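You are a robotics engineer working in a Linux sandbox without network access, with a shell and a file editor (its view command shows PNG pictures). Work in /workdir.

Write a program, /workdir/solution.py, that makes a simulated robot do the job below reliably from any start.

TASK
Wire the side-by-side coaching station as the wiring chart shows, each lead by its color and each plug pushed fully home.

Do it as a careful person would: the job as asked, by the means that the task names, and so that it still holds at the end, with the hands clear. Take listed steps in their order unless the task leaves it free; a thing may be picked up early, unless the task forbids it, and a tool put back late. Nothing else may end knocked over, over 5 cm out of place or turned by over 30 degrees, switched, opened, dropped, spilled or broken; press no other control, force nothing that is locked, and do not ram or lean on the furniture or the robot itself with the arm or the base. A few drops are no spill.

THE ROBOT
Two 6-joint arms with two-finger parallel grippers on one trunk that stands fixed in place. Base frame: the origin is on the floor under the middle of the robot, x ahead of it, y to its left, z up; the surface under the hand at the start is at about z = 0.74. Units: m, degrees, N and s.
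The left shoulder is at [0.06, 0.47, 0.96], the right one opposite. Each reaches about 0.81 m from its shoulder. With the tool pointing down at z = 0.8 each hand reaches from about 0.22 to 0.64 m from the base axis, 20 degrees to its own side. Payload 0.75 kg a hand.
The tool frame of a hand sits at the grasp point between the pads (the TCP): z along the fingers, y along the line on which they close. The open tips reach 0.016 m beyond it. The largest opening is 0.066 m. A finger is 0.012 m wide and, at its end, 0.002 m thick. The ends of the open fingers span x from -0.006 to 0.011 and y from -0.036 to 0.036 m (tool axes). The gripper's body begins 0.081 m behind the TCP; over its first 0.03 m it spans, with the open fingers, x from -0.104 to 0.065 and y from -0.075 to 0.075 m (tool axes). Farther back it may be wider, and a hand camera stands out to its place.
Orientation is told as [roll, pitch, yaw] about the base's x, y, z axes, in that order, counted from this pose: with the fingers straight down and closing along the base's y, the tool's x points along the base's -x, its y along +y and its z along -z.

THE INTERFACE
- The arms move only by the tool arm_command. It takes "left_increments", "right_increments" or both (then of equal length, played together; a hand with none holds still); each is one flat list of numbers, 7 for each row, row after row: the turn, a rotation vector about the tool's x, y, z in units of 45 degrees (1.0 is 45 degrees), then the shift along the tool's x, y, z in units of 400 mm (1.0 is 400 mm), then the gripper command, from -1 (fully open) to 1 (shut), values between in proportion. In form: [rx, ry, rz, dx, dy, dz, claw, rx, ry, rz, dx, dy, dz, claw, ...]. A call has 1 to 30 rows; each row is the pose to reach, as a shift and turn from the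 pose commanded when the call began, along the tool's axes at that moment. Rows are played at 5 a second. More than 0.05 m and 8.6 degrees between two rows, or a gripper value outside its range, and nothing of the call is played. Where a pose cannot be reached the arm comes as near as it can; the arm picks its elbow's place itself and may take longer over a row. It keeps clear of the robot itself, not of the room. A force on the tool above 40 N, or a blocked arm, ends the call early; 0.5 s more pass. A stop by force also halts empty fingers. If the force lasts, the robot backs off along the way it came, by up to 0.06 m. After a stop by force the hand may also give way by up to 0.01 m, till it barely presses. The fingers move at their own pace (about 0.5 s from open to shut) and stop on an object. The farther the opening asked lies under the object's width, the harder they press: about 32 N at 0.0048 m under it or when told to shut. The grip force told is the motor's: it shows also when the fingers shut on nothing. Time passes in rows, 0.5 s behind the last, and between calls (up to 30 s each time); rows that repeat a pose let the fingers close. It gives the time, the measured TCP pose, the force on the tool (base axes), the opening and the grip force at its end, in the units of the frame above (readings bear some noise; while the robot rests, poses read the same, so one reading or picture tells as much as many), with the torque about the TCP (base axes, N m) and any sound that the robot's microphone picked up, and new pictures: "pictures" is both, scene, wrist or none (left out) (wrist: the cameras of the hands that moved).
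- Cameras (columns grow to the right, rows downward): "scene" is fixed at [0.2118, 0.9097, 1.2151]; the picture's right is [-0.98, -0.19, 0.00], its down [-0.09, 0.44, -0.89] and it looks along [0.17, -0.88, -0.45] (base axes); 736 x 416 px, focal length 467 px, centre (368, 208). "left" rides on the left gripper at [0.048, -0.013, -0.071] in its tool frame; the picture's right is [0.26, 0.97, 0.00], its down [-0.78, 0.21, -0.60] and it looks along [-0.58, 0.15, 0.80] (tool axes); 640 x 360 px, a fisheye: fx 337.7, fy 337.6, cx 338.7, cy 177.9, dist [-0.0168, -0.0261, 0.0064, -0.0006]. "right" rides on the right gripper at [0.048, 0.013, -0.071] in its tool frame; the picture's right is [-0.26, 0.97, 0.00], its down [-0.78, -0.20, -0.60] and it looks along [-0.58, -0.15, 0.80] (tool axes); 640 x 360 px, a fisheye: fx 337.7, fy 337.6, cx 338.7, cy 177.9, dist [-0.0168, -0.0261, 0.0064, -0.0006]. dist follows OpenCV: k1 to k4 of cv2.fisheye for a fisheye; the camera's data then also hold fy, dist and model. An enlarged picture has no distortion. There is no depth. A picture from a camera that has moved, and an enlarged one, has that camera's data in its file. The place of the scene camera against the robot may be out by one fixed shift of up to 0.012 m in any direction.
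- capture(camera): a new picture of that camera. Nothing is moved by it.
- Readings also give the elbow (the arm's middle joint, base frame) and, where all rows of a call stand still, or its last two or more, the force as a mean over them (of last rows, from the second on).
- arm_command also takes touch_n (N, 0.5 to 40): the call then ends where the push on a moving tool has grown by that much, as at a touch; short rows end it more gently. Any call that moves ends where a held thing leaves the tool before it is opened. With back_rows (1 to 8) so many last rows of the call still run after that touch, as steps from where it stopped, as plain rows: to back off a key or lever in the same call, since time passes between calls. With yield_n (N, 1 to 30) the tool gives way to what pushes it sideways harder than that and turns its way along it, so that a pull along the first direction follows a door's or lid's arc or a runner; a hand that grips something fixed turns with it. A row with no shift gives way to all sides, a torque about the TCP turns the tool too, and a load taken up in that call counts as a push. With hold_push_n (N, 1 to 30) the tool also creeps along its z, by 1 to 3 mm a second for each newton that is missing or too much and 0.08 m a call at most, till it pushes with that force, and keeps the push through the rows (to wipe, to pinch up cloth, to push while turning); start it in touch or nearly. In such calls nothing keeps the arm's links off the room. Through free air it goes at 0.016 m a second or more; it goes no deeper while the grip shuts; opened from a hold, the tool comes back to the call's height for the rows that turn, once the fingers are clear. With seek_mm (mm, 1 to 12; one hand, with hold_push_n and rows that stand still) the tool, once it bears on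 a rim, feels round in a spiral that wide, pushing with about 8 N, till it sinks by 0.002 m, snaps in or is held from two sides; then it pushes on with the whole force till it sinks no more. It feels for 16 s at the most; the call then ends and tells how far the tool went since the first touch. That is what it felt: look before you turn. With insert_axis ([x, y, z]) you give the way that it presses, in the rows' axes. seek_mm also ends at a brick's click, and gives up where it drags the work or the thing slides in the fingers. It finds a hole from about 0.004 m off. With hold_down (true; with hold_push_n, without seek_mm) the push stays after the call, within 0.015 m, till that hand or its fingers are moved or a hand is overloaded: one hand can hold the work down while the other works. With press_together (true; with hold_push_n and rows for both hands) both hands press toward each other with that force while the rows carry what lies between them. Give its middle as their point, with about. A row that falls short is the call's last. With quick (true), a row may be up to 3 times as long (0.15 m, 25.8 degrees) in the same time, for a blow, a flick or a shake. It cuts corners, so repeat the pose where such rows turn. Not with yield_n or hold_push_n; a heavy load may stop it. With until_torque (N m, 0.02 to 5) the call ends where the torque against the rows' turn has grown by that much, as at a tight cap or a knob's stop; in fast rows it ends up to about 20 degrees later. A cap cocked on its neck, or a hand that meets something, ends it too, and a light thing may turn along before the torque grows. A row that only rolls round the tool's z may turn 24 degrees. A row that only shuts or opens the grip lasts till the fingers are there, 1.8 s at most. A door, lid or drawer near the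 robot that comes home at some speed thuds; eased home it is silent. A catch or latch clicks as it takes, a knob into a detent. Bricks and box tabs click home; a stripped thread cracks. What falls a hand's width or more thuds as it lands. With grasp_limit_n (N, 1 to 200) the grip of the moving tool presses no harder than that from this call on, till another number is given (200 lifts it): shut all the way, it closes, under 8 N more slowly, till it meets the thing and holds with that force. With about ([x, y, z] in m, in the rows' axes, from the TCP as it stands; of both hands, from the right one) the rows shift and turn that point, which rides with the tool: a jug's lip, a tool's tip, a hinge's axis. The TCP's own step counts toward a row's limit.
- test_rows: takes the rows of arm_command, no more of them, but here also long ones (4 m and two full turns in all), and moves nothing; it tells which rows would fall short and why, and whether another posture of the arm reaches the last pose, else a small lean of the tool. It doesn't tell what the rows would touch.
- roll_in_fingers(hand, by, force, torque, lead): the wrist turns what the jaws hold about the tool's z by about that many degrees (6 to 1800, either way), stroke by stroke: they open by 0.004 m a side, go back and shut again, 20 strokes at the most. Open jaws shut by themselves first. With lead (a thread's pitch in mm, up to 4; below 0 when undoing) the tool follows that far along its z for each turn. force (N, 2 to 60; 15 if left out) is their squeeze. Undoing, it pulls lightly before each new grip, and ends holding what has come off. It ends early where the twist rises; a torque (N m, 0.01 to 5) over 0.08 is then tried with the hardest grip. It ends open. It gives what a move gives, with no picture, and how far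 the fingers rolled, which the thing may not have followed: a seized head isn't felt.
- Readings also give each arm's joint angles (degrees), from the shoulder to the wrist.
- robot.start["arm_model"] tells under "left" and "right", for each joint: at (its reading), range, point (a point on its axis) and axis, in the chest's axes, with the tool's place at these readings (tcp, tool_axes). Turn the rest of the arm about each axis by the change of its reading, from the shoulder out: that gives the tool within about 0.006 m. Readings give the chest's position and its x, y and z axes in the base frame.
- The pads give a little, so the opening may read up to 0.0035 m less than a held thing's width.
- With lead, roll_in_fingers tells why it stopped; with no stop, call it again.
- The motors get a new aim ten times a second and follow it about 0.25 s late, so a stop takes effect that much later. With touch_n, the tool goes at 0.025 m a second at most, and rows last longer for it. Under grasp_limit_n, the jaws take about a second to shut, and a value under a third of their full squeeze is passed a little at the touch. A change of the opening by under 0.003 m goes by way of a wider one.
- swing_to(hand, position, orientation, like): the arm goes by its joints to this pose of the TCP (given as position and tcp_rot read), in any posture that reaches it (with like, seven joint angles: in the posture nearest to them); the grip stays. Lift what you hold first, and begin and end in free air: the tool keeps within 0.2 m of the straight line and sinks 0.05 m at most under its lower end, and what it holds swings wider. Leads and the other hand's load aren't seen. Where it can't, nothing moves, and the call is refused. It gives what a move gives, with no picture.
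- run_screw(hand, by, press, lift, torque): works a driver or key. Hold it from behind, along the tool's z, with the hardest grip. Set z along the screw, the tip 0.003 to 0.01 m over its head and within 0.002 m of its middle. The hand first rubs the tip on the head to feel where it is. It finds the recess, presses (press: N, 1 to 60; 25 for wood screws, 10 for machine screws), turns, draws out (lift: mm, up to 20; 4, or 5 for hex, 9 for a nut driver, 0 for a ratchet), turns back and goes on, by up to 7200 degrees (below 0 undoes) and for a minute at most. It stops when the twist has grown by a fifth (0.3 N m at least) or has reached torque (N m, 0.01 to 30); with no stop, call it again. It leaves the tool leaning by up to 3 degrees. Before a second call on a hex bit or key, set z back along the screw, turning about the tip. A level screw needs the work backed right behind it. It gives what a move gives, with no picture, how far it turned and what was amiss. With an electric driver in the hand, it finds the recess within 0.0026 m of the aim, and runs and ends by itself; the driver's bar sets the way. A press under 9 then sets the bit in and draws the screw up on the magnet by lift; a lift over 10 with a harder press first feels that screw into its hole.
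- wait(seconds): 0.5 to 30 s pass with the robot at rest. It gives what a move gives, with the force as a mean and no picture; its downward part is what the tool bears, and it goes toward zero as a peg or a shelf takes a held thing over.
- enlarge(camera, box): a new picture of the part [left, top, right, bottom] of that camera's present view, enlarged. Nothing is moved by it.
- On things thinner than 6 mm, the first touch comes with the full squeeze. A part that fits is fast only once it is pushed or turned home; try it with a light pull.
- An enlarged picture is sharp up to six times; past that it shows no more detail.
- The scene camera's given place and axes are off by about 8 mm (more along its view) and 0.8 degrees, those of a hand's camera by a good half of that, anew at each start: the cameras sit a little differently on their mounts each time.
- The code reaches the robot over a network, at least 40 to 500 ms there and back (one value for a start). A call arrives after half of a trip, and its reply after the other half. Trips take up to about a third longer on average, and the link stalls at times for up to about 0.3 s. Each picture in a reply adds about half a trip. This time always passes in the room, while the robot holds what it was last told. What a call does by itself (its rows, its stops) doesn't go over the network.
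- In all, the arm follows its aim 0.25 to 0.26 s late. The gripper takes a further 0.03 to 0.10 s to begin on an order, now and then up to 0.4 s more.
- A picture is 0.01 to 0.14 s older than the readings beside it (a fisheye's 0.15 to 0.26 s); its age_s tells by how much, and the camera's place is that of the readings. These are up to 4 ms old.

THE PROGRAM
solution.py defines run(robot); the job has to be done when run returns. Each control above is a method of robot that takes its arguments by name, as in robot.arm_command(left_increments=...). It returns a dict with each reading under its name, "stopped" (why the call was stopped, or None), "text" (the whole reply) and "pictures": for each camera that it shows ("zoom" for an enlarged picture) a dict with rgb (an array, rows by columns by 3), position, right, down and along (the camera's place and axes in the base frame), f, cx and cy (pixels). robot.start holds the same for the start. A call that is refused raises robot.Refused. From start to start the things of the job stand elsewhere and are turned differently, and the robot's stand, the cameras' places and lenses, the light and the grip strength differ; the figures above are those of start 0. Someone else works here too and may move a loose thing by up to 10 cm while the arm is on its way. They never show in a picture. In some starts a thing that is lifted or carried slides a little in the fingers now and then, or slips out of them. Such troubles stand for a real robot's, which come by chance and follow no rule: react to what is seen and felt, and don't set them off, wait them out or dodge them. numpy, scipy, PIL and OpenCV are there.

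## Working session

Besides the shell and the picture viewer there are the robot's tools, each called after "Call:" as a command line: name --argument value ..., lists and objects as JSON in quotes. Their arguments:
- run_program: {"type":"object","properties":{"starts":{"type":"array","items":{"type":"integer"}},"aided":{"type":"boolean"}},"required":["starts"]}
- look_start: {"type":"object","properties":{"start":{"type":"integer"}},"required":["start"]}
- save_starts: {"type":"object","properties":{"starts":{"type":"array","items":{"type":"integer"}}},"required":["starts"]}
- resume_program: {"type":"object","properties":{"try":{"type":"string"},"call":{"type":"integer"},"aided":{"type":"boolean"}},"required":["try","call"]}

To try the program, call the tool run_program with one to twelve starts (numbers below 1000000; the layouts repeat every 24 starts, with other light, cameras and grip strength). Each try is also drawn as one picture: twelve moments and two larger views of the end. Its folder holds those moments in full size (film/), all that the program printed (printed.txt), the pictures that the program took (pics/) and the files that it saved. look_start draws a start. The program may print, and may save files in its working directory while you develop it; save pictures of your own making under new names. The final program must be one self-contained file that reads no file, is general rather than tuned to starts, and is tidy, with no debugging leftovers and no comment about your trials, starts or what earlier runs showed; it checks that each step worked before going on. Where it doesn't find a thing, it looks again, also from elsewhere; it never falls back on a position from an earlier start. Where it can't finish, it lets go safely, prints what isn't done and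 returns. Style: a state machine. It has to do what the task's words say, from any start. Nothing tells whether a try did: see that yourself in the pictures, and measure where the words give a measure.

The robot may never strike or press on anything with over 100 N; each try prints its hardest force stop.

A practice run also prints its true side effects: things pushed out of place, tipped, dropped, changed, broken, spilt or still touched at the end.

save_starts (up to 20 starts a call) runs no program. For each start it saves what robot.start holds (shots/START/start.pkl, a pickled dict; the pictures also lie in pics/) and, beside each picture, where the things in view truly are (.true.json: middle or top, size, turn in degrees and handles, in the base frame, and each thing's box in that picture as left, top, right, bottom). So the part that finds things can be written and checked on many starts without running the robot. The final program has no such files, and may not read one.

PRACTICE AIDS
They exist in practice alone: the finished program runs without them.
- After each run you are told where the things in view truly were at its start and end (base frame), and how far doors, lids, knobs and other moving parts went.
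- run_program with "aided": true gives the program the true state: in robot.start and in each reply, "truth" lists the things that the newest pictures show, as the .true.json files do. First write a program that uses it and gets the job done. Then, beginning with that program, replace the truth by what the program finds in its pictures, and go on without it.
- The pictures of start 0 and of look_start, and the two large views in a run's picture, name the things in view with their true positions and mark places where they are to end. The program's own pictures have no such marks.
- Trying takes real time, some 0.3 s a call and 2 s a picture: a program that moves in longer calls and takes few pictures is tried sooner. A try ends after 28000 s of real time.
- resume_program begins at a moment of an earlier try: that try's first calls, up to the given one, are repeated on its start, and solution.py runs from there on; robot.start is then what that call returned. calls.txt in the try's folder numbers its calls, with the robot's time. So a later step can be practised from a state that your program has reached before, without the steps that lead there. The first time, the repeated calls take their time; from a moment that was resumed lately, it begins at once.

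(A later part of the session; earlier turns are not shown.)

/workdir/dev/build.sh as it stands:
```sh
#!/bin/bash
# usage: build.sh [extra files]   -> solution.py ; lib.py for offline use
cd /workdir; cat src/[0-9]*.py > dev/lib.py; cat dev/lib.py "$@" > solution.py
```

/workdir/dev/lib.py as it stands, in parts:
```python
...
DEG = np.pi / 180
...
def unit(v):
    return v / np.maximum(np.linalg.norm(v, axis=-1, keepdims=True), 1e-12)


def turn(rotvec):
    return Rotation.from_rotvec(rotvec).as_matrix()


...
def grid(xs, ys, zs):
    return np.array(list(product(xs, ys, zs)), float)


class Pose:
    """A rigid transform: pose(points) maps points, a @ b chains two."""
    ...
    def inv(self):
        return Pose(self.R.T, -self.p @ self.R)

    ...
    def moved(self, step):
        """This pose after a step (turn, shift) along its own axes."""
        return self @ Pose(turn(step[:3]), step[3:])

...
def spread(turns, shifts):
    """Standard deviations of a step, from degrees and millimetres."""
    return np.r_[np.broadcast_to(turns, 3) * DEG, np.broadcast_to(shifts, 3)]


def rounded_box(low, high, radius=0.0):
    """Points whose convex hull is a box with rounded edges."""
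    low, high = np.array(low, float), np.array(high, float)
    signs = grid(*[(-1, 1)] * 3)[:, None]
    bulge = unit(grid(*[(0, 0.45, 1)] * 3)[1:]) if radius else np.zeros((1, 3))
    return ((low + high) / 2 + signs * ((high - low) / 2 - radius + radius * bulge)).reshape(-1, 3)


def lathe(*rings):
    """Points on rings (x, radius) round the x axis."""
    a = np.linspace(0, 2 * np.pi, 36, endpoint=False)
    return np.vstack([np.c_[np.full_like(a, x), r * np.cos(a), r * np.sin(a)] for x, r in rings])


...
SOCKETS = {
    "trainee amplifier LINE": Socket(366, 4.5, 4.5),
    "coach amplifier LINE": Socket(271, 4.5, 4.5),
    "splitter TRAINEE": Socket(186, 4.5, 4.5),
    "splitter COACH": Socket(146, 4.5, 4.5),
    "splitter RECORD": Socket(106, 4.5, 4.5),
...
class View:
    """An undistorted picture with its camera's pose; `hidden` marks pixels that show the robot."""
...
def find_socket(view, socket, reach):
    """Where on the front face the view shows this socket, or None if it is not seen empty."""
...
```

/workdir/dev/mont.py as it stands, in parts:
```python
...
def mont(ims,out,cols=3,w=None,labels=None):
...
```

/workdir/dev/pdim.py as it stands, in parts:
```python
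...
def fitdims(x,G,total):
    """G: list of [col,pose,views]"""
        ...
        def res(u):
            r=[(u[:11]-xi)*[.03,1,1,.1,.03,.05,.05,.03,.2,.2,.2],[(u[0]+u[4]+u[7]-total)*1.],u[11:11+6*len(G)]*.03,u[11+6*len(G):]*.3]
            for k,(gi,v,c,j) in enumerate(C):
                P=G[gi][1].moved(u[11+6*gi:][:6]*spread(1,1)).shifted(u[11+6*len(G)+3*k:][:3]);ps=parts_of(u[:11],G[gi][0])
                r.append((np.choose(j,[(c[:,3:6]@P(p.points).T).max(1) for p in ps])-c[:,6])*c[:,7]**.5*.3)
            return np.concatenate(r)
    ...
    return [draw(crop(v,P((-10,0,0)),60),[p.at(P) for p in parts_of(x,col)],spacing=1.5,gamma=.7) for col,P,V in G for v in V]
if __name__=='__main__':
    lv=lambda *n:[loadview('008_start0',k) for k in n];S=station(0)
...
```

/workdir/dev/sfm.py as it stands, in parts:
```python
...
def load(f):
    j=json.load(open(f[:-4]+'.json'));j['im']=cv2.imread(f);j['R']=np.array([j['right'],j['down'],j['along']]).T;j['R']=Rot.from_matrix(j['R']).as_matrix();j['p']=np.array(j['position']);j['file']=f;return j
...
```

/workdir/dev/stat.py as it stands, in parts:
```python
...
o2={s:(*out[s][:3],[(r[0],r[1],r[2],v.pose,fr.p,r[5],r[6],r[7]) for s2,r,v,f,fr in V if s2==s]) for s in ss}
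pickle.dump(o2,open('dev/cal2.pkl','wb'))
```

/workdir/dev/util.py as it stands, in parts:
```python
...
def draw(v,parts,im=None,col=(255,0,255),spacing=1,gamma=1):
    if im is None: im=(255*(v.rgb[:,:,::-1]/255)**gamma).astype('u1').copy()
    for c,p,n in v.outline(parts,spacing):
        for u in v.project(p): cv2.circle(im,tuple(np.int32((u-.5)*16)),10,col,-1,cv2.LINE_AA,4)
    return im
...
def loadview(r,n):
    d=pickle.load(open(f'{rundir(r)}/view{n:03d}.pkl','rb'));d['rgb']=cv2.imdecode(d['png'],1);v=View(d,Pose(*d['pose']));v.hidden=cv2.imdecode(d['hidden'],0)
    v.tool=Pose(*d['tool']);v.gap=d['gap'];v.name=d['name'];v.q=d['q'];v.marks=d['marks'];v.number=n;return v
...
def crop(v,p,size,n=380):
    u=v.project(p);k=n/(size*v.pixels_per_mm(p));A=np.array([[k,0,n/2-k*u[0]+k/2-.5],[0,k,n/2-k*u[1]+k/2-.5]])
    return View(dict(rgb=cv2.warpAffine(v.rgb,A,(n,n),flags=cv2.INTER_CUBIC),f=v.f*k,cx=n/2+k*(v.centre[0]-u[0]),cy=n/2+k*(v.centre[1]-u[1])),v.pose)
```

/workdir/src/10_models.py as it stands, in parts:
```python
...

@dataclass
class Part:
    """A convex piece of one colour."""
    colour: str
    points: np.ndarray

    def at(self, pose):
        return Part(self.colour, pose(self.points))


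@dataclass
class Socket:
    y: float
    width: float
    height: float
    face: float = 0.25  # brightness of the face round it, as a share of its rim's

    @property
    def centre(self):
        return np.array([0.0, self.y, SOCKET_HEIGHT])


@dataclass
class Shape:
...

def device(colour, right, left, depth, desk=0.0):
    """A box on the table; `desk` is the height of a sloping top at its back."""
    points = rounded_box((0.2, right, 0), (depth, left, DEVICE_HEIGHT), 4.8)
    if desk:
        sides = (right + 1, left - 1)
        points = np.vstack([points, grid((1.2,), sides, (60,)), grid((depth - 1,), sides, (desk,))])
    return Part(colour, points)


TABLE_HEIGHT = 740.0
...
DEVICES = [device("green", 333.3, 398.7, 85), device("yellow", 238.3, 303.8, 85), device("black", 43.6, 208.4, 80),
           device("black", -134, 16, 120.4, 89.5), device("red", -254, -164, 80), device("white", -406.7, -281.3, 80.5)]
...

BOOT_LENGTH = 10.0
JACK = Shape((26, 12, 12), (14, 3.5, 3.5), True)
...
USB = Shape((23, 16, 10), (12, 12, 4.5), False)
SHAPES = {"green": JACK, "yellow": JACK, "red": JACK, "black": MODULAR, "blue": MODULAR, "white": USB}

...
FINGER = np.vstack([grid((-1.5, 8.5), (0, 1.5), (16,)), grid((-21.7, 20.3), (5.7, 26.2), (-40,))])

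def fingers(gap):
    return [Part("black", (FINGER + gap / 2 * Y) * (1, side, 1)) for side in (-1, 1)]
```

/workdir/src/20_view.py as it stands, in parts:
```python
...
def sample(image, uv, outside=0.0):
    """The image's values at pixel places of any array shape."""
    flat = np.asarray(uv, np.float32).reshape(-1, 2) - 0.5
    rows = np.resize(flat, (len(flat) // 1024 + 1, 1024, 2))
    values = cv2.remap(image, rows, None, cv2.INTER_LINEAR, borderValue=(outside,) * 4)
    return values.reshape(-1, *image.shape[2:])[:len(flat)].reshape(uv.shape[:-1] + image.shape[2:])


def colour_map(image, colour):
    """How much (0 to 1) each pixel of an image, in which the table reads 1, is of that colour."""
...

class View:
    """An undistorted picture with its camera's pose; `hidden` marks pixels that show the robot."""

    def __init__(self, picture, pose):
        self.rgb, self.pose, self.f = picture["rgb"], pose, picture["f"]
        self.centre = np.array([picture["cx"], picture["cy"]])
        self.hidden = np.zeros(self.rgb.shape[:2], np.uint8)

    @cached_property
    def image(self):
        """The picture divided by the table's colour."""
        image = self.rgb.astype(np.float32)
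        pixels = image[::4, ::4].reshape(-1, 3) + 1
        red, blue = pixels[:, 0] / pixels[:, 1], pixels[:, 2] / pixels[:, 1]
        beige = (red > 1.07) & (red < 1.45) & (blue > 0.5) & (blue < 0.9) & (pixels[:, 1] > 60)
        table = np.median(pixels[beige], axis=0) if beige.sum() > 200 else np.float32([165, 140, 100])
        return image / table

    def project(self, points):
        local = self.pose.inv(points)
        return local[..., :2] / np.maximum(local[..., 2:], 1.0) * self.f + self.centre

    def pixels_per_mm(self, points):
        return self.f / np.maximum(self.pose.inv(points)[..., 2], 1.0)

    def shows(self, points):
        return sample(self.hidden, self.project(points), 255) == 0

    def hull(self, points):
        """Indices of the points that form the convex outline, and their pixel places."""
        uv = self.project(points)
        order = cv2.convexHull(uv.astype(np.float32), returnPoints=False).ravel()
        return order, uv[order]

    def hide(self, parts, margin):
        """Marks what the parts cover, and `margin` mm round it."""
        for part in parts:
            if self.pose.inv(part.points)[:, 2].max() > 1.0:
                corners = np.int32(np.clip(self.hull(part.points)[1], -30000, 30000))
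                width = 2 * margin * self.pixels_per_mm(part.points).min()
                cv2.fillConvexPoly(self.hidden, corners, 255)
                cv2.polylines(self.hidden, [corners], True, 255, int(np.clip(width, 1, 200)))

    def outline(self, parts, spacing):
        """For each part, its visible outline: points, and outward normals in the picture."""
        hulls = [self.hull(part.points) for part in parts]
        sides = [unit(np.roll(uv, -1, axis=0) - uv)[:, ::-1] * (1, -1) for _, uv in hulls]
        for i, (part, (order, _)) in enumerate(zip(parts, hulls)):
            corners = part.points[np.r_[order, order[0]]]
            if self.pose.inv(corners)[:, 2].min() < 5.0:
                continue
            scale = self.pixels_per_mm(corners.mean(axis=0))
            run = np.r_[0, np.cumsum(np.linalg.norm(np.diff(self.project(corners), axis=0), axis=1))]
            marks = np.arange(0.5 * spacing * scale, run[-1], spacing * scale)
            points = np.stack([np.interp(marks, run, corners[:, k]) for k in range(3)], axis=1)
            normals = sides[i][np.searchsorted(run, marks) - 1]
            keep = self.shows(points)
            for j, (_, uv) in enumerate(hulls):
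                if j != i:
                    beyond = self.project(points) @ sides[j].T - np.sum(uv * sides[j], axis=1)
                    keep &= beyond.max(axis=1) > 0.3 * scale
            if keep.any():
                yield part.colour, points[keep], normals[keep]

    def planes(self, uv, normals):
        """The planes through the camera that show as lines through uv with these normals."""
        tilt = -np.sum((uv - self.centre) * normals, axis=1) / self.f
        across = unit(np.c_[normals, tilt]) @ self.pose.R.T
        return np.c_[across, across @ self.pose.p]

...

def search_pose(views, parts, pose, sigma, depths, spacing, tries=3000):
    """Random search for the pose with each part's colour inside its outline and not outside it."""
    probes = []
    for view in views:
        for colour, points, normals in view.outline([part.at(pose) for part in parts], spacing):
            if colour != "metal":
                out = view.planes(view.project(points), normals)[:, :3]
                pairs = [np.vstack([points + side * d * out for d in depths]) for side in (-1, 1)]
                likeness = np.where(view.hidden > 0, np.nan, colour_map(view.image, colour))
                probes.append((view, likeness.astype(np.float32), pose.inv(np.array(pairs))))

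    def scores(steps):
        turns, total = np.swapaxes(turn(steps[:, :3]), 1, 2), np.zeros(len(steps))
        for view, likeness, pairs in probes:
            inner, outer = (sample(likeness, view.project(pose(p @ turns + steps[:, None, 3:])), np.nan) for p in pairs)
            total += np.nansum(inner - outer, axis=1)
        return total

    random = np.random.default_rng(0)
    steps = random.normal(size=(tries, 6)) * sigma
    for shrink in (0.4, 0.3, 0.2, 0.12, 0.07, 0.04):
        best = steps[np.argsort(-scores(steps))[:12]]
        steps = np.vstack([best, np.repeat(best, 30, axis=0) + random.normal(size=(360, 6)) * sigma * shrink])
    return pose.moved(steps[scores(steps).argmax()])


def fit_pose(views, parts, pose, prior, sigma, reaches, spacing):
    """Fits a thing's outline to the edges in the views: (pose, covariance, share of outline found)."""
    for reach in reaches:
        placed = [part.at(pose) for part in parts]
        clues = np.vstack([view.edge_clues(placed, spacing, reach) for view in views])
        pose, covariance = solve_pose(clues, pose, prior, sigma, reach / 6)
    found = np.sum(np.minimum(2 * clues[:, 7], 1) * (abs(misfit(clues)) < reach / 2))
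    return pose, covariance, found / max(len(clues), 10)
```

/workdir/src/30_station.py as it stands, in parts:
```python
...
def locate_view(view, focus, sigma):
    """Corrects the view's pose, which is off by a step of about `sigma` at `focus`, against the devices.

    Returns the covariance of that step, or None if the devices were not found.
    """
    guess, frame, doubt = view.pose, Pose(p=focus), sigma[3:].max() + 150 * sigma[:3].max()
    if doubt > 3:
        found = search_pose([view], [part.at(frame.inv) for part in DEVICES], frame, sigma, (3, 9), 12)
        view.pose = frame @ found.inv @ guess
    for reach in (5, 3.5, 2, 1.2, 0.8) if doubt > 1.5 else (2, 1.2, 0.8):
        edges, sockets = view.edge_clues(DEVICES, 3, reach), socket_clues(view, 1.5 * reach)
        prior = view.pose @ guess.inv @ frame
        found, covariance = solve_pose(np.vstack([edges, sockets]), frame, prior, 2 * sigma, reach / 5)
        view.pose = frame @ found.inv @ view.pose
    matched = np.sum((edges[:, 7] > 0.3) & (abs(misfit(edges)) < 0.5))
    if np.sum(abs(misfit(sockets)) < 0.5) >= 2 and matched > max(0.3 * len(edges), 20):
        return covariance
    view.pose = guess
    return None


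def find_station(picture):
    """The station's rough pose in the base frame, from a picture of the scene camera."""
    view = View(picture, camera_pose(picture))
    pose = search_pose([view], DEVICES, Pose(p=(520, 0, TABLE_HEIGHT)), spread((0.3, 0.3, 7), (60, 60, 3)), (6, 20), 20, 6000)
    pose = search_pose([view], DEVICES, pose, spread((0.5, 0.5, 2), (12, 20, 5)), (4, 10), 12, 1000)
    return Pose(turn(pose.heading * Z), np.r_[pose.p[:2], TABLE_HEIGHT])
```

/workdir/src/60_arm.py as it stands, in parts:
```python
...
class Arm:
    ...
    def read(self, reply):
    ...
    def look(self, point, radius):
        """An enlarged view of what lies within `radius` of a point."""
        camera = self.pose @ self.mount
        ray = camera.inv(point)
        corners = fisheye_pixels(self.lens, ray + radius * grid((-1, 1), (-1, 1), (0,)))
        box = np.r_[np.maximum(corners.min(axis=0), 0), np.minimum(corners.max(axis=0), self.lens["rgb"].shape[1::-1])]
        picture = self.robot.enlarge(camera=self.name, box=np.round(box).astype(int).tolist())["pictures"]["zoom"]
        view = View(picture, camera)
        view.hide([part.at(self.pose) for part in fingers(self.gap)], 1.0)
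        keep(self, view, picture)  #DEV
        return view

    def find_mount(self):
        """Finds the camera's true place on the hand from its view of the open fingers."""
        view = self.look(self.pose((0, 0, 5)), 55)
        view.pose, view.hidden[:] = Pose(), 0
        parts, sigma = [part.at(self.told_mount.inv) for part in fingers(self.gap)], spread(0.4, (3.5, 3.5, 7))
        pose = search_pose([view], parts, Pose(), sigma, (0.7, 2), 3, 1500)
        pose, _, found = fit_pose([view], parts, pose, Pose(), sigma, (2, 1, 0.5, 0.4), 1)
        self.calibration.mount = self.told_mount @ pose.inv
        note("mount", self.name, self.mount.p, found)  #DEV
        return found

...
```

View /workdir/v/a.png

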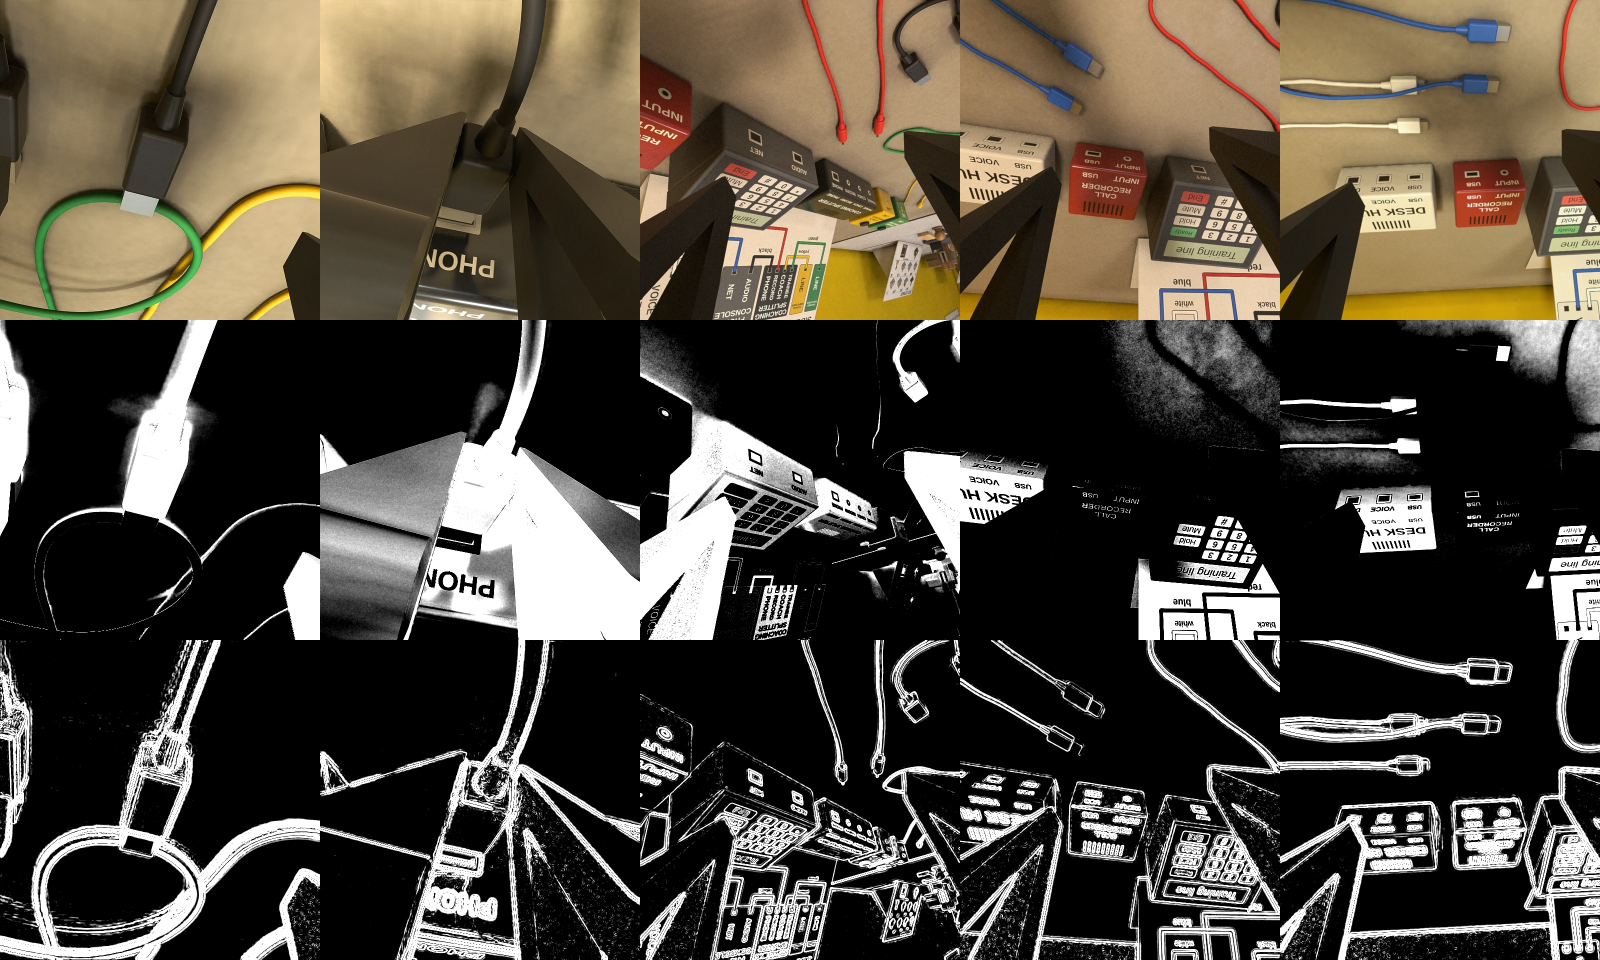

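```bash
cd /workdir && python - <<'E'
s=open('src/20_view.py').read()
a=s.index('class View:');b=s.index('    def project(')
s=s[:a]+'''class View:
    """An undistorted picture with its camera's pose. `hidden` marks the robot in it, `built` the devices."""

    def __init__(self, picture, pose):
        self.rgb, self.pose, self.f = picture["rgb"], pose, picture["f"]
        self.centre = np.array([picture["cx"], picture["cy"]])
        self.hidden = self.built = np.zeros(self.rgb.shape[:2], np.uint8)
        self.maps = {}

    @cached_property
    def bare(self):
        """The pixels that may show the bare table."""
        r, g, b = np.moveaxis(cv2.blur(self.rgb, (3, 3)) + np.float32(1), -1, 0)
        return (r > 1.05 * g) & (r < 1.45 * g) & (b > 0.5 * g) & (b < 0.92 * g) & (g > 60) & (self.hidden | self.built == 0)

    @cached_property
    def image(self):
        """The picture divided by the table's colour."""
        table = np.median(self.rgb[self.bare][::7], axis=0) if self.bare.sum() > 3000 else (165, 140, 100)
        return self.rgb / np.float32(table)

    @cached_property
    def even(self):
        """The image with the light on the table evened out."""
        light = self.image[..., 0]
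        table = np.float32(self.bare & (light > 0.55) & (abs(self.image[..., 2] - light) < 0.15 * light))
        total, count = (cv2.stackBlur(layer, (121, 121)) + 0.01 for layer in (light * table, table))
        return cv2.GaussianBlur(self.image, (0, 0), 0.7) * (count / total)[..., None]

    @cached_property
    def edges(self):
        """The crisp edges, as vectors at twice the angle of their normals."""
        shade = cv2.GaussianBlur(np.log(self.image + 0.15), (0, 0), 1.2)
        dx, dy = cv2.Sobel(shade, -1, 1, 0) / 8, cv2.Sobel(shade, -1, 0, 1) / 8
        doubled = np.dstack([np.sum(dx * dx - dy * dy, axis=2), np.sum(2 * dx * dy, axis=2)])
        strength = np.linalg.norm(doubled, axis=2) ** 0.5
        crisp = np.maximum(strength - cv2.GaussianBlur(strength, (0, 0), 2.5) - 0.3 * np.median(strength), 0)
        return unit(doubled) * (crisp / (crisp + 0.012))[..., None]

    def likeness(self, colour):
        if colour not in self.maps:
            self.maps[colour] = np.float32(colour_map(self.even, colour))
        return self.maps[colour]

'''+s[b:]
a=s.index('    def hide(');b=s.index('    def outline(')
s=s[:a]+'''    def cover(self, parts, margin):
        """A mask of what the parts cover, and `margin` mm round it."""
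        mask = np.zeros_like(self.hidden)
        for part in parts:
            if self.pose.inv(part.points)[:, 2].max() > 1.0:
                corners = np.int32(np.clip(self.hull(part.points)[1], -30000, 30000))
                width = 2 * margin * self.pixels_per_mm(part.points).min()
                cv2.fillConvexPoly(mask, corners, 255)
                cv2.polylines(mask, [corners], True, 255, int(np.clip(width, 1, 200)))
        return mask

    def on_level(self, uv, height):
        """The points at this height above the table that show at these pixels."""
        rays = np.c_[(uv - self.centre) / self.f, np.ones(len(uv))] @ self.pose.R.T
        return self.pose.p + rays * (height - self.pose.p[2]) / np.minimum(rays[:, 2:], -1e-3)

'''+s[b:]
a=s.index('def search_pose(');b=s.index('def fit_pose(')
s=s[:a]+'''class Match:
    """Scores steps from a pose: each part's colour inside its outline and not outside, and edges along it."""

    def __init__(self, view, parts, pose, depths, spacing):
        self.view, self.pose, self.colours = view, pose, []
        points, normals = [np.zeros((0, 3))], [np.zeros((0, 2))]
        for colour, rim, across in view.outline([part.at(pose) for part in parts], spacing):
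            points.append(rim)
            normals.append(across)
            if colour != "metal":
                out = view.planes(view.project(rim), across)[:, :3]
                inner, outer = (pose.inv(np.vstack([rim + side * d * out for d in depths])) for side in (-1, 1))
                self.colours.append((view.likeness(colour), inner, outer))
        u, v = np.vstack(normals).T
        self.rim, self.doubled, self.layers = pose.inv(np.vstack(points)), np.c_[u * u - v * v, 2 * u * v], len(depths)
        blur = int(np.clip(0.6 * depths[0] * view.pixels_per_mm(pose.p), 1, 8))
        if blur not in view.maps:
            view.maps[blur] = cv2.GaussianBlur(view.edges * (view.hidden == 0)[..., None], (0, 0), blur) * (blur + 0.5)
        self.edges = view.maps[blur]

    def scores(self, steps):
        turns = np.swapaxes(turn(steps[:, :3]), 1, 2)

        def pixels(points):
            return self.view.project(self.pose(points @ turns + steps[:, None, 3:]))

        total = np.sum(np.minimum(np.sum(sample(self.edges, pixels(self.rim)) * self.doubled, axis=2), 1), axis=1)
        for likeness, *pair in self.colours:
            inner, outer = map(pixels, pair)
            seen = sample(self.view.hidden, inner, 255) | sample(self.view.hidden, outer, 255) == 0
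            total += np.sum((sample(likeness, inner) - sample(likeness, outer)) * seen, axis=1) / self.layers
        return total / (2 * max(len(self.rim), 12))

    def search(self, sigma, tries, shrinks=(0.4, 0.3, 0.2, 0.12, 0.07, 0.04)):
        """The best pose that a narrowing random search finds, and its score."""
        random = np.random.default_rng(0)
        steps = random.normal(size=(tries, 6)) * sigma
        for shrink in shrinks:
            best = steps[np.argsort(-self.scores(steps))[:10]]
            near = np.repeat(best, max(tries // 80, 6), axis=0)
            steps = np.vstack([best, near + random.normal(size=near.shape) * sigma * shrink])
        scores = self.scores(steps)
        return self.pose.moved(steps[scores.argmax()]), scores.max()


'''+s[b:]
open('src/20_view.py','w').write(s)
s=open('src/30_station.py').read()
s=s.replace("search_pose([view], [part.at(frame.inv) for part in DEVICES], frame, sigma, (3, 9), 12)","Match(view, [part.at(frame.inv) for part in DEVICES], frame, (3, 9), 12).search(sigma, 3000)[0]")
s=s.replace("search_pose([view], DEVICES, Pose(p=(520, 0, TABLE_HEIGHT)), spread((0.3, 0.3, 7), (60, 60, 3)), (6, 20), 20, 6000)","Match(view, DEVICES, Pose(p=(520, 0, TABLE_HEIGHT)), (6, 20), 20).search(spread((0.3, 0.3, 7), (60, 60, 3)), 6000)[0]")
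s=s.replace("search_pose([view], DEVICES, pose, spread((0.5, 0.5, 2), (12, 20, 5)), (4, 10), 12, 1000)","Match(view, DEVICES, pose, (4, 10), 12).search(spread((0.5, 0.5, 2), (12, 20, 5)), 2000)[0]")
open('src/30_station.py','w').write(s)
s=open('src/60_arm.py').read()
s=s.replace("view.hide([part.at(self.pose) for part in fingers(self.gap)], 1.0)","view.hidden = view.cover([part.at(self.pose) for part in fingers(self.gap) + fingers(self.gap, KNUCKLE)], 0.7)\n        view.built = view.cover(DEVICES, 2.0)")
s=s.replace("view.pose, view.hidden[:] = Pose(), 0","view.pose, view.hidden, view.built = Pose(), 0 * view.hidden, view.hidden | view.built")
s=s.replace("search_pose([view], parts, Pose(), sigma, (0.7, 2), 3, 1500)","Match(view, parts, Pose(), (0.7, 2), 3).search(sigma, 2500)[0]")
open('src/60_arm.py','w').write(s)
s=open('src/10_models.py').read()
a=s.index('@dataclass\nclass Shape');b=s.index('def device(')
s=s[:a]+'''@dataclass
class Shape:
    """A plug: its body lies behind x = 0, with the boot behind that, and its metal tip ahead."""
    width: float
    height: float
    tip: tuple  # length, width, height
    round: bool = False

    def parts(self, colour):
        length, radius = self.tip[0], self.width / 2
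        boot = lathe((-BODY_LENGTH, 4.2), (-BODY_LENGTH - BOOT_LENGTH, 2.8))
        if self.round:
            pin = self.tip[1] / 2
            body = lathe((-BODY_LENGTH, radius - 0.5), (1 - BODY_LENGTH, radius), (0, radius))
            tip = lathe((0, pin), *[(length - pin + pin * np.sin(a), pin * np.cos(a)) for a in (0, 0.6, 1.3)])
        else:
            body = rounded_box((-BODY_LENGTH, -radius, -self.height / 2), (0, radius, self.height / 2), 1.7)
            face = grid((0,), (-0.5, 0.5), (-0.5, 0.5)) * self.tip
            tip = np.vstack([face, face + (length - 1.5) * X, face - np.sign(face) * 0.8 * Z + length * X])
        return [Part(colour, body), Part(colour, boot), Part("metal", tip)]


'''+s[b:]
a=s.index('BOOT_LENGTH = 10');b=s.index('SHAPES =')
s=s[:a]+'''BODY_LENGTH = 26.0
BOOT_LENGTH = 10.0
JACK = Shape(12, 12, (14, 3.5, 3.5), round=True)
MODULAR = Shape(15, 13, (13, 11.7, 8))
USB = Shape(16, 10, (9, 12, 4.5))
'''+s[b:]
a=s.index('\n\ndef fingers')
s=s[:a]+'''KNUCKLE = np.vstack([grid((-15, 17), (3.9, 19), (-22,)), grid((-20, 32), (5.2, 30), (-35,)), grid((-26, 35), (6.7, 34), (-50,))])


def fingers(gap, piece=FINGER):
    return [Part("black", (piece + gap / 2 * Y) * (1, side, 1)) for side in (-1, 1)]


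'''
open('src/10_models.py','w').write(s)
E
cat > src/40_plugs.py <<'E'
# ---------------------------------------------------------------- finding the plugs

@dataclass(eq=False)
class Plug:
    colour: str
    pose: Pose
    score: float

    @property
    def shape(self):
        return SHAPES[self.colour]

    @property
    def middle(self):
        return self.pose(-BODY_LENGTH / 2 * X)


def thick_spots(view, colour):
    """Places on the table where something of that colour is about as thick as a plug."""
    mask = np.uint8((view.likeness(colour) > 0.5) & (view.hidden | view.built == 0))
    depth = cv2.GaussianBlur(cv2.distanceTransform(mask, cv2.DIST_L2, 5), (0, 0), 1.0)
    rows, columns = np.nonzero((depth == ndimage.maximum_filter(depth, 9)) & (depth > 2))
    places, spots = view.on_level(np.c_[columns, rows] + 0.5, 6.0), []
    radii = (depth[rows, columns] + 0.5) / view.pixels_per_mm(places)
    for i in np.argsort(abs(radii - 7)):
        apart = all(np.linalg.norm(places[i] - spot) > 12 for spot in spots)
        if 3.4 < radii[i] < 15 and apart and view.pixels_per_mm(places[i]) > 0.7:
            spots.append(places[i])
    return spots[:10]


def plug_at(view, colour, spot):
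    """The plug that, lying at about this spot, fits the view best."""
    shape, parts, guesses = SHAPES[colour], SHAPES[colour].parts(colour), []
    ways = [(0, shape.height)] + [(np.pi / 2, shape.width)] * (not shape.round)
    for heading, (roll, height) in product(np.arange(0, 360, 20) * DEG, ways):
        pose = Pose(turn(heading * Z), np.r_[spot[:2], height / 2]) @ Pose(turn(roll * X), BODY_LENGTH / 2 * X)
        level = np.kron(np.eye(2), abs(turn(roll * X)))
        found, score = Match(view, parts, pose, (2.0,), 4).search(level @ spread((0, 0, 6), (5, 2, 0)), 100, (0.4,))
        guesses.append((score, found, level))
    plugs = []
    for _, pose, level in sorted(guesses, key=lambda guess: -guess[0])[:2 * len(ways) + 1]:
        found = Match(view, parts, pose, (0.8, 2), 2).search(level @ spread((0, 0, 4), (2.5, 1.2, 0)), 240, (0.5, 0.3, 0.15))
        plugs.append(Plug(colour, *found))
    return max(plugs, key=lambda plug: plug.score)


def find_plugs(view, colour):
    """The plugs of that colour that lie on the table in this view, the clearest first."""
    plugs = []
    for plug in sorted((plug_at(view, colour, spot) for spot in thick_spots(view, colour)), key=lambda p: -p.score):
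        whole = view.shows(plug.pose(grid((-BODY_LENGTH - 6, 0), (0,), (0,)))).all()
        if whole and plug.score > 0.3 and all(np.linalg.norm(plug.middle - other.middle) > 12 for other in plugs):
            plugs.append(plug)
    return plugs


E
dev/build.sh; cat > dev/det.py <<'E'
from util import *
V=[]
for s in (0,17,9):
    for n in (2,3,5,6,8,9,11,12):
        v=loadview(f'007_start{s}',n);v.hidden=v.cover([p.at(v.tool) for p in fingers(66)+fingers(66,KNUCKLE)],1);v.built=v.cover(DEVICES,2);V.append((s,v))
for n in (13,23):
    v=loadview('008_start0',n);V.append((0,v))
R=[];t=time.time()
for s,v in V:
    for c in SHAPES:
        for p in find_plugs(v,c):
            P,cov,q=fit_pose([v],p.shape.parts(c),p.pose,p.pose,spread(1.5,.7),(1.2,.8),1.5)
            R.append((p.score,q,c,draw(crop(v,p.middle,75,150),[x.at(p.pose) for x in p.shape.parts(c)],spacing=3)))
print(time.time()-t,len(V),len(R));R.sort(key=lambda r:r[0]);print([round(float(r[0]),2) for r in R[60:]])
mont([r[3] for r in R[:60]],'v/a.png',10,labels=['%.2f %.2f %s'%r[:3] for r in R])
E
python dev/det.py
```

```text
96.29442095756531 26 357
[0.33, 0.34, 0.34, 0.34, 0.34, 0.34, 0.34, 0.34, 0.34, 0.34, 0.34, 0.34, 0.34, 0.34, 0.34, 0.34, 0.34, 0.35, 0.35, 0.35, 0.35, 0.35, 0.35, 0.35, 0.35, 0.35, 0.35, 0.35, 0.35, 0.35, 0.35, 0.35, 0.35, 0.35, 0.35, 0.35, 0.35, 0.36, 0.36, 0.36, 0.36, 0.36, 0.36, 0.36, 0.36, 0.36, 0.36, 0.36, 0.36, 0.36, 0.36, 0.36, 0.36, 0.36, 0.36, 0.36, 0.36, 0.36, 0.36, 0.37, 0.37, 0.37, 0.37, 0.37, 0.37, 0.37, 0.37, 0.37, 0.38, 0.38, 0.38, 0.38, 0.38, 0.38, 0.38, 0.38, 0.38, 0.38, 0.38, 0.38, 0.38, 0.38, 0.38, 0.39, 0.39, 0.39, 0.39, 0.39, 0.39, 0.39, 0.39, 0.39, 0.39, 0.39, 0.39, 0.39, 0.39, 0.39, 0.39, 0.39, 0.39, 0.4, 0.4, 0.4, 0.4, 0.4, 0.4, 0.4, 0.4, 0.4, 0.4, 0.4, 0.4,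 0.4, 0.4, 0.4, 0.4, 0.4, 0.4, 0.4, 0.4, 0.4, 0.4, 0.4, 0.4, 0.4, 0.4, 0.4, 0.4, 0.4, 0.41, 0.41, 0.41, 0.41, 0.41, 0.41, 0.41, 0.41, 0.41, 0.41, 0.41, 0.42, 0.42, 0.42, 0.42, 0.42, 0.42, 0.42, 0.42, 0.42, 0.42, 0.42, 0.42, 0.42, 0.42, 0.43, 0.43, 0.43, 0.43, 0.43, 0.43, 0.43, 0.43, 0.43, 0.43, 0.43, 0.43, 0.43, 0.43, 0.43, 0.44, 0.44, 0.44, 0.44, 0.44, 0.44, 0.44, 0.44, 0.44, 0.44, 0.44, 0.45, 0.45, 0.45, 0.45, 0.46, 0.46, 0.46, 0.46, 0.46, 0.46, 0.46, 0.46, 0.46, 0.46, 0.47, 0.47, 0.48, 0.48, 0.48, 0.48, 0.48, 0.48, 0.48, 0.49, 0.49, 0.49, 0.49, 0.49, 0.49, 0.5, 0.5, 0.5, 0.5, 0.5, 0.51, 0.51, 0.51, 0.51, 0.51, 0.51, 0.51, 0.52, 0.52, 0.52, 0.52, 0.52, 0.53, 0.53, 0.53, 0.53, 0.53, 0.53, 0.54, 0.54, 0.54, 0.54, 0.54, 0.55, 0.55, 0.56, 0.56, 0.56, 0.57, 0.57, 0.57, 0.58, 0.58, 0.59, 0.6, 0.61, 0.62, 0.63, 0.63, 0.63, 0.63, 0.64, 0.64, 0.64, 0.64, 0.64, 0.65, 0.65, 0.65, 0.65, 0.65, 0.66, 0.66, 0.66, 0.66, 0.66, 0.67, 0.67, 0.67, 0.67, 0.67, 0.68, 0.68, 0.69, 0.69, 0.71, 0.72, 0.73, 0.75, 0.75, 0.75, 0.75, 0.77, 0.77, 0.77, 0.77, 0.77, 0.79, 0.81, 0.82, 0.84, 0.86]
```

View /workdir/v/a.png

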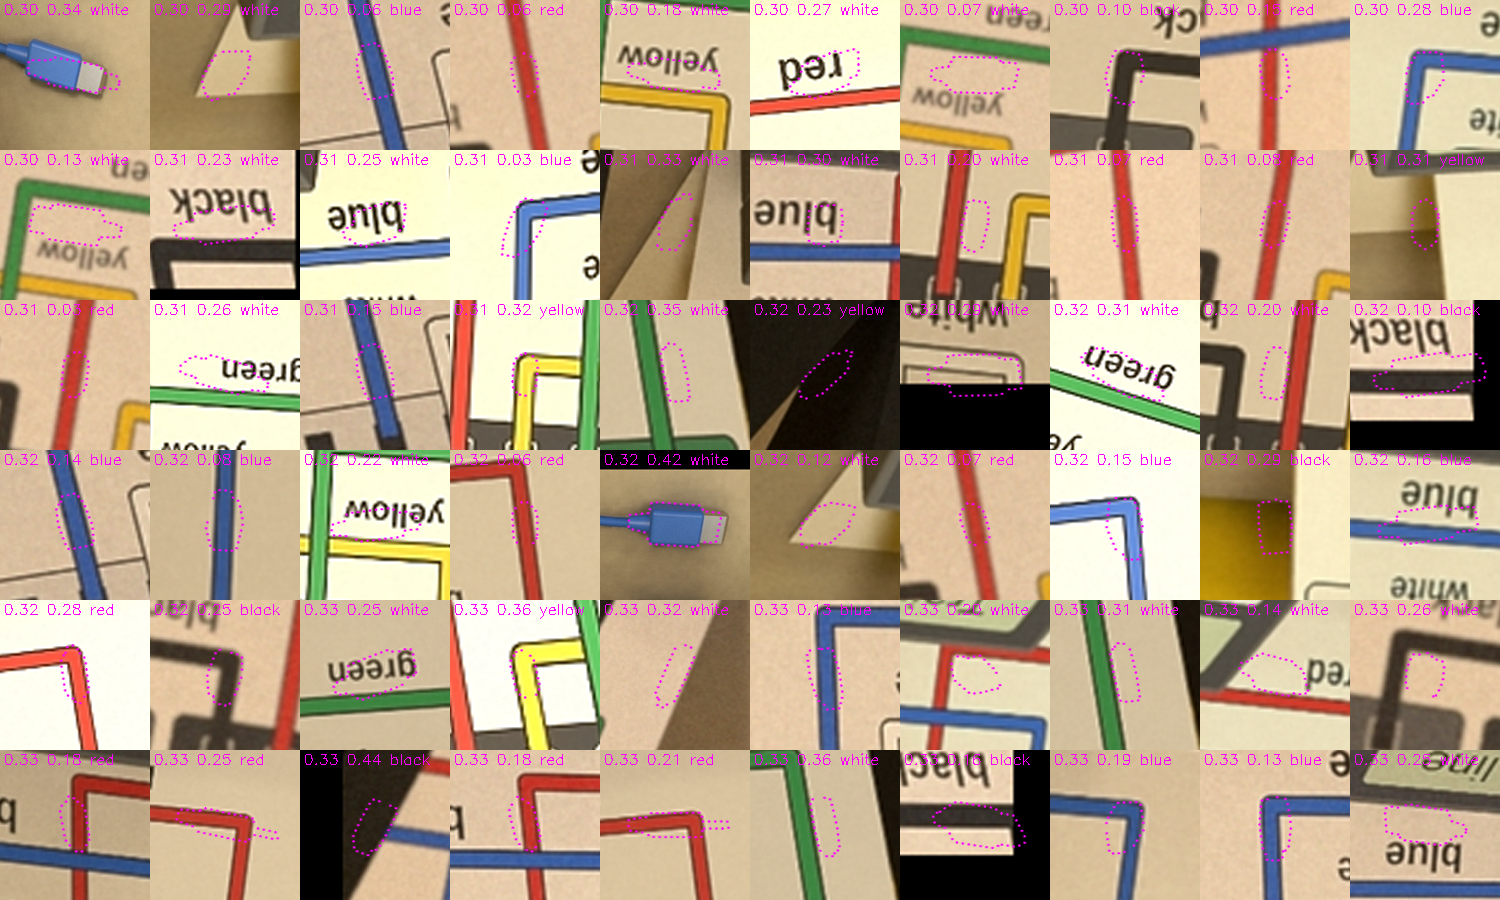

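```bash
cd /workdir && sed -i 's/        if 3.4 < radii\[i\] < 15 and apart and view.pixels_per_mm(places\[i\]) > 0.7:/        if 3.4 < radii[i] < 15 and apart and places[i, 0] < 110 and view.pixels_per_mm(places[i]) > 0.8:/' src/40_plugs.py && dev/build.sh && python dev/det.py
```

```text
26.75322937965393 26 54
[]
```

View /workdir/v/a.png

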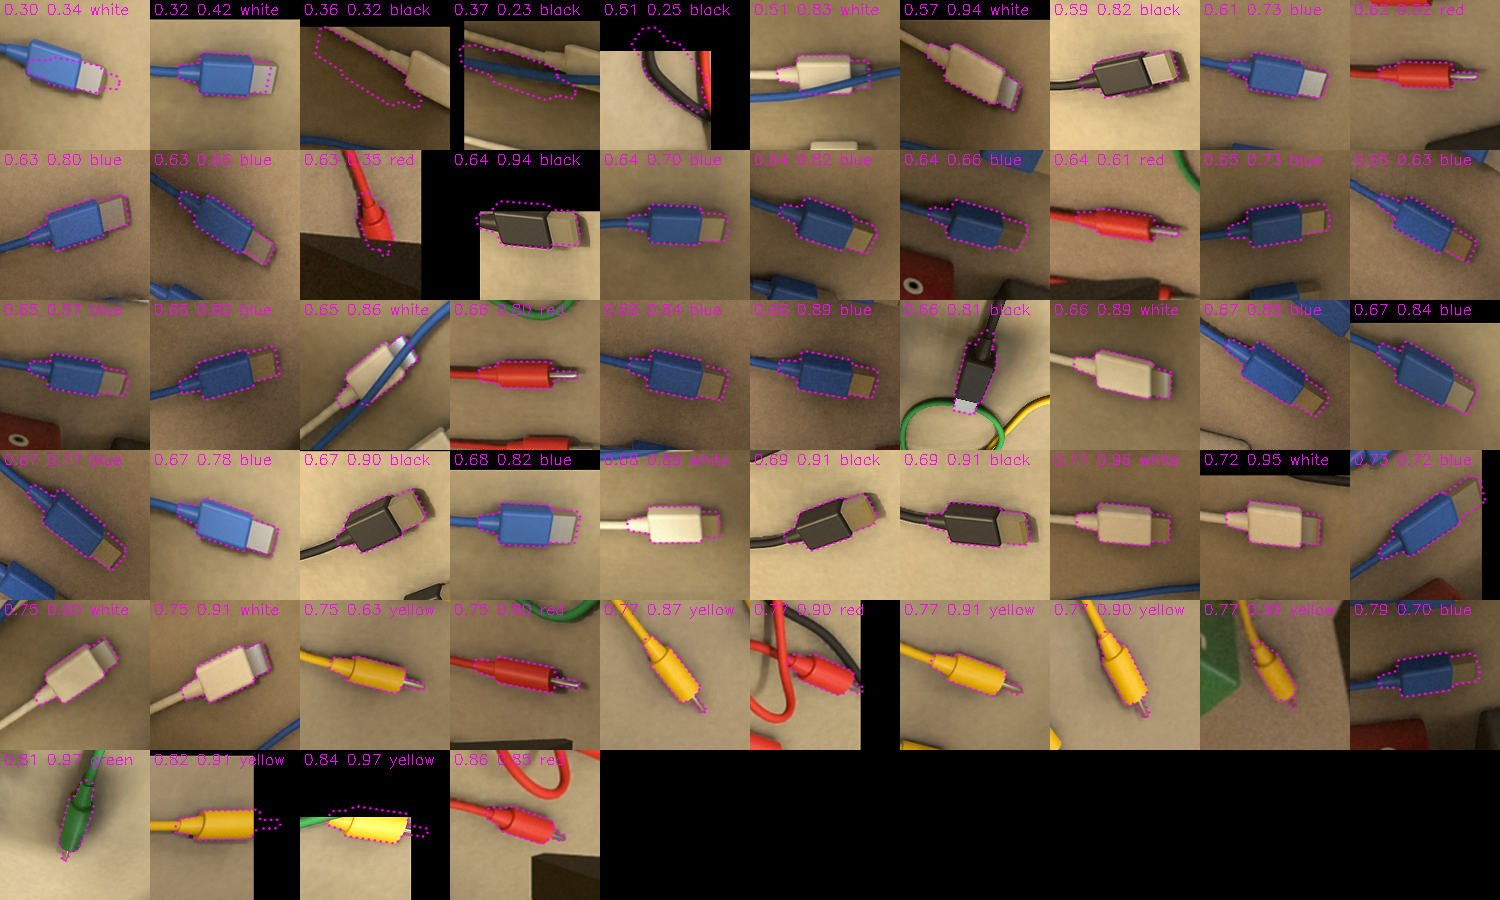

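```bash
cd /workdir && cat > dev/t1.py <<'E'
from pdim import *
import pdim
V=[]
for s in (0,17,9):
    for n in (2,3,4,5,6,8,9,10,11,12):
        v=loadview(f'007_start{s}',n);v.hidden=v.cover([p.at(v.tool) for p in fingers(66)+fingers(66,KNUCKLE)],1);v.built=v.cover(DEVICES,2);V.append((s,v))
for n in (23,13): V.append((0,loadview('008_start0',n)))
ims=[]
src=open('dev/pdim.py').read().split("if __name__")[0]
for c,x,tot in (('blue',[24,13,11,1.5,10,3.9,2.6,15,11.7,8,2],49),('black',[24,15,13,1.5,10,3.9,2.6,15,11.7,8,2],49),('yellow',[26,12,12,.4,10,4.2,2.8,14,3.5,3.5,0],50)):
    exec(src.replace("[.03,1,1,.1","[.03,.03,.03,.1").replace("-total)*1.]","-total)*.01]"));G=[]
    for s,v in V:
        for p in find_plugs(v,c)+(find_plugs(v,'green')+find_plugs(v,'red') if c=='yellow' else []):
            if p.score<.55 or not v.shows(p.pose(grid((-36,14),(-9,9),(0,)))).all(): continue
            g=[g for g in G if g[3]==s and np.linalg.norm(g[1].p-p.pose.p)<9]
            if g:g[0][2].append(v)
            else:G.append([p.colour,Pose(turn(p.pose.heading*Z),p.pose.p),[v],s])
    ims+=fitdims(x,[g[:3] for g in G if len(g[2])>1],tot)[:4]
mont(ims,'v/a.png',4,300)
out=pickle.load(open('dev/cal2.pkl','rb'));A={k:[] for k in SOCKETS}
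y,z=np.meshgrid(np.arange(-120,121)*-.1,np.arange(-120,121)*-.1)
for s in out:
  for r in out[s][3]:
    v=View(r[6],r[3]);v.hidden=r[7]
    for k,so in SOCKETS.items():
        if v.shows(so.centre) and v.pixels_per_mm(so.centre)*abs(unit(v.pose.p-so.centre)[0])>.8:
            p=find_socket(v,so,2)
            if p is not None: a=sample(v.image,v.project(p+y[...,None]*Y+z[...,None]*Z)).min(2);A[k].append(a/np.percentile(a,95))
for k,a in A.items():
    m=np.mean(a,0);w=lambda l:(np.diff(np.flatnonzero(np.diff(l>(l.max()+l[120])/2)))/10)
    print(k,len(a),w(m[120]),w(m[:,120]))
E
time python dev/t1.py | cut -c1-150
```

```text
[24.82 13.84 13.82  2.41  9.52  3.68  2.65 11.7  11.19  8.38  1.75] 0.09280724484536051 [array([-111.93, -217.18,   19.51]), array([ -52.64, -259.83, 
[25.21 14.61 12.86  1.79 10.34  3.82  2.68 12.44 11.46  8.22  1.79] 0.05267097912877876 [array([-113.07,  121.54,    9.14]), array([-160.26,  125.96, 
[25.84 11.4  12.    0.4  10.45  3.97  2.53 12.97  1.32  3.5  -0.  ] 0.0668552588326996 [array([-83.35,   3.94,   8.02]), array([-131.04,    2.12,    8
trainee amplifier LINE 8 [3.  4.5 2.9] [3.6 4.4 2.6]
coach amplifier LINE 24 [2.8 4.5 2.8] [3.4 4.4 2.4]
splitter TRAINEE 27 [3.  4.6 2.9] [3.5 4.4 2.6]
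splitter COACH 36 [3.  4.6 2.9] [3.6 4.4 2.6]
splitter RECORD 32 [3.  4.5 3. ] [3.7 4.4 2.7]
splitter PHONE 33 [ 2.8 13.2  2.6] [3.4 9.2 2.6]
console AUDIO 39 [ 2.8 13.1  2.8] [3.5 9.2 2.7]
console NET 31 [ 2.7 13.2  2.9] [3.5 9.2 2.6]
recorder INPUT 30 [3.2 4.4 3. ] [3.8 4.3 2.7]
recorder USB 23 [ 2.8 13.5  2.8] [3.4 5.8 2.5]
hub USB 16 [13.5] [5.8]
hub VOICE 15 [13.2] [9.3]
hub DATA 9 [13.2] [9.3]
real	1m35.021s
user	1m46.404s
sys	0m1.780s
```

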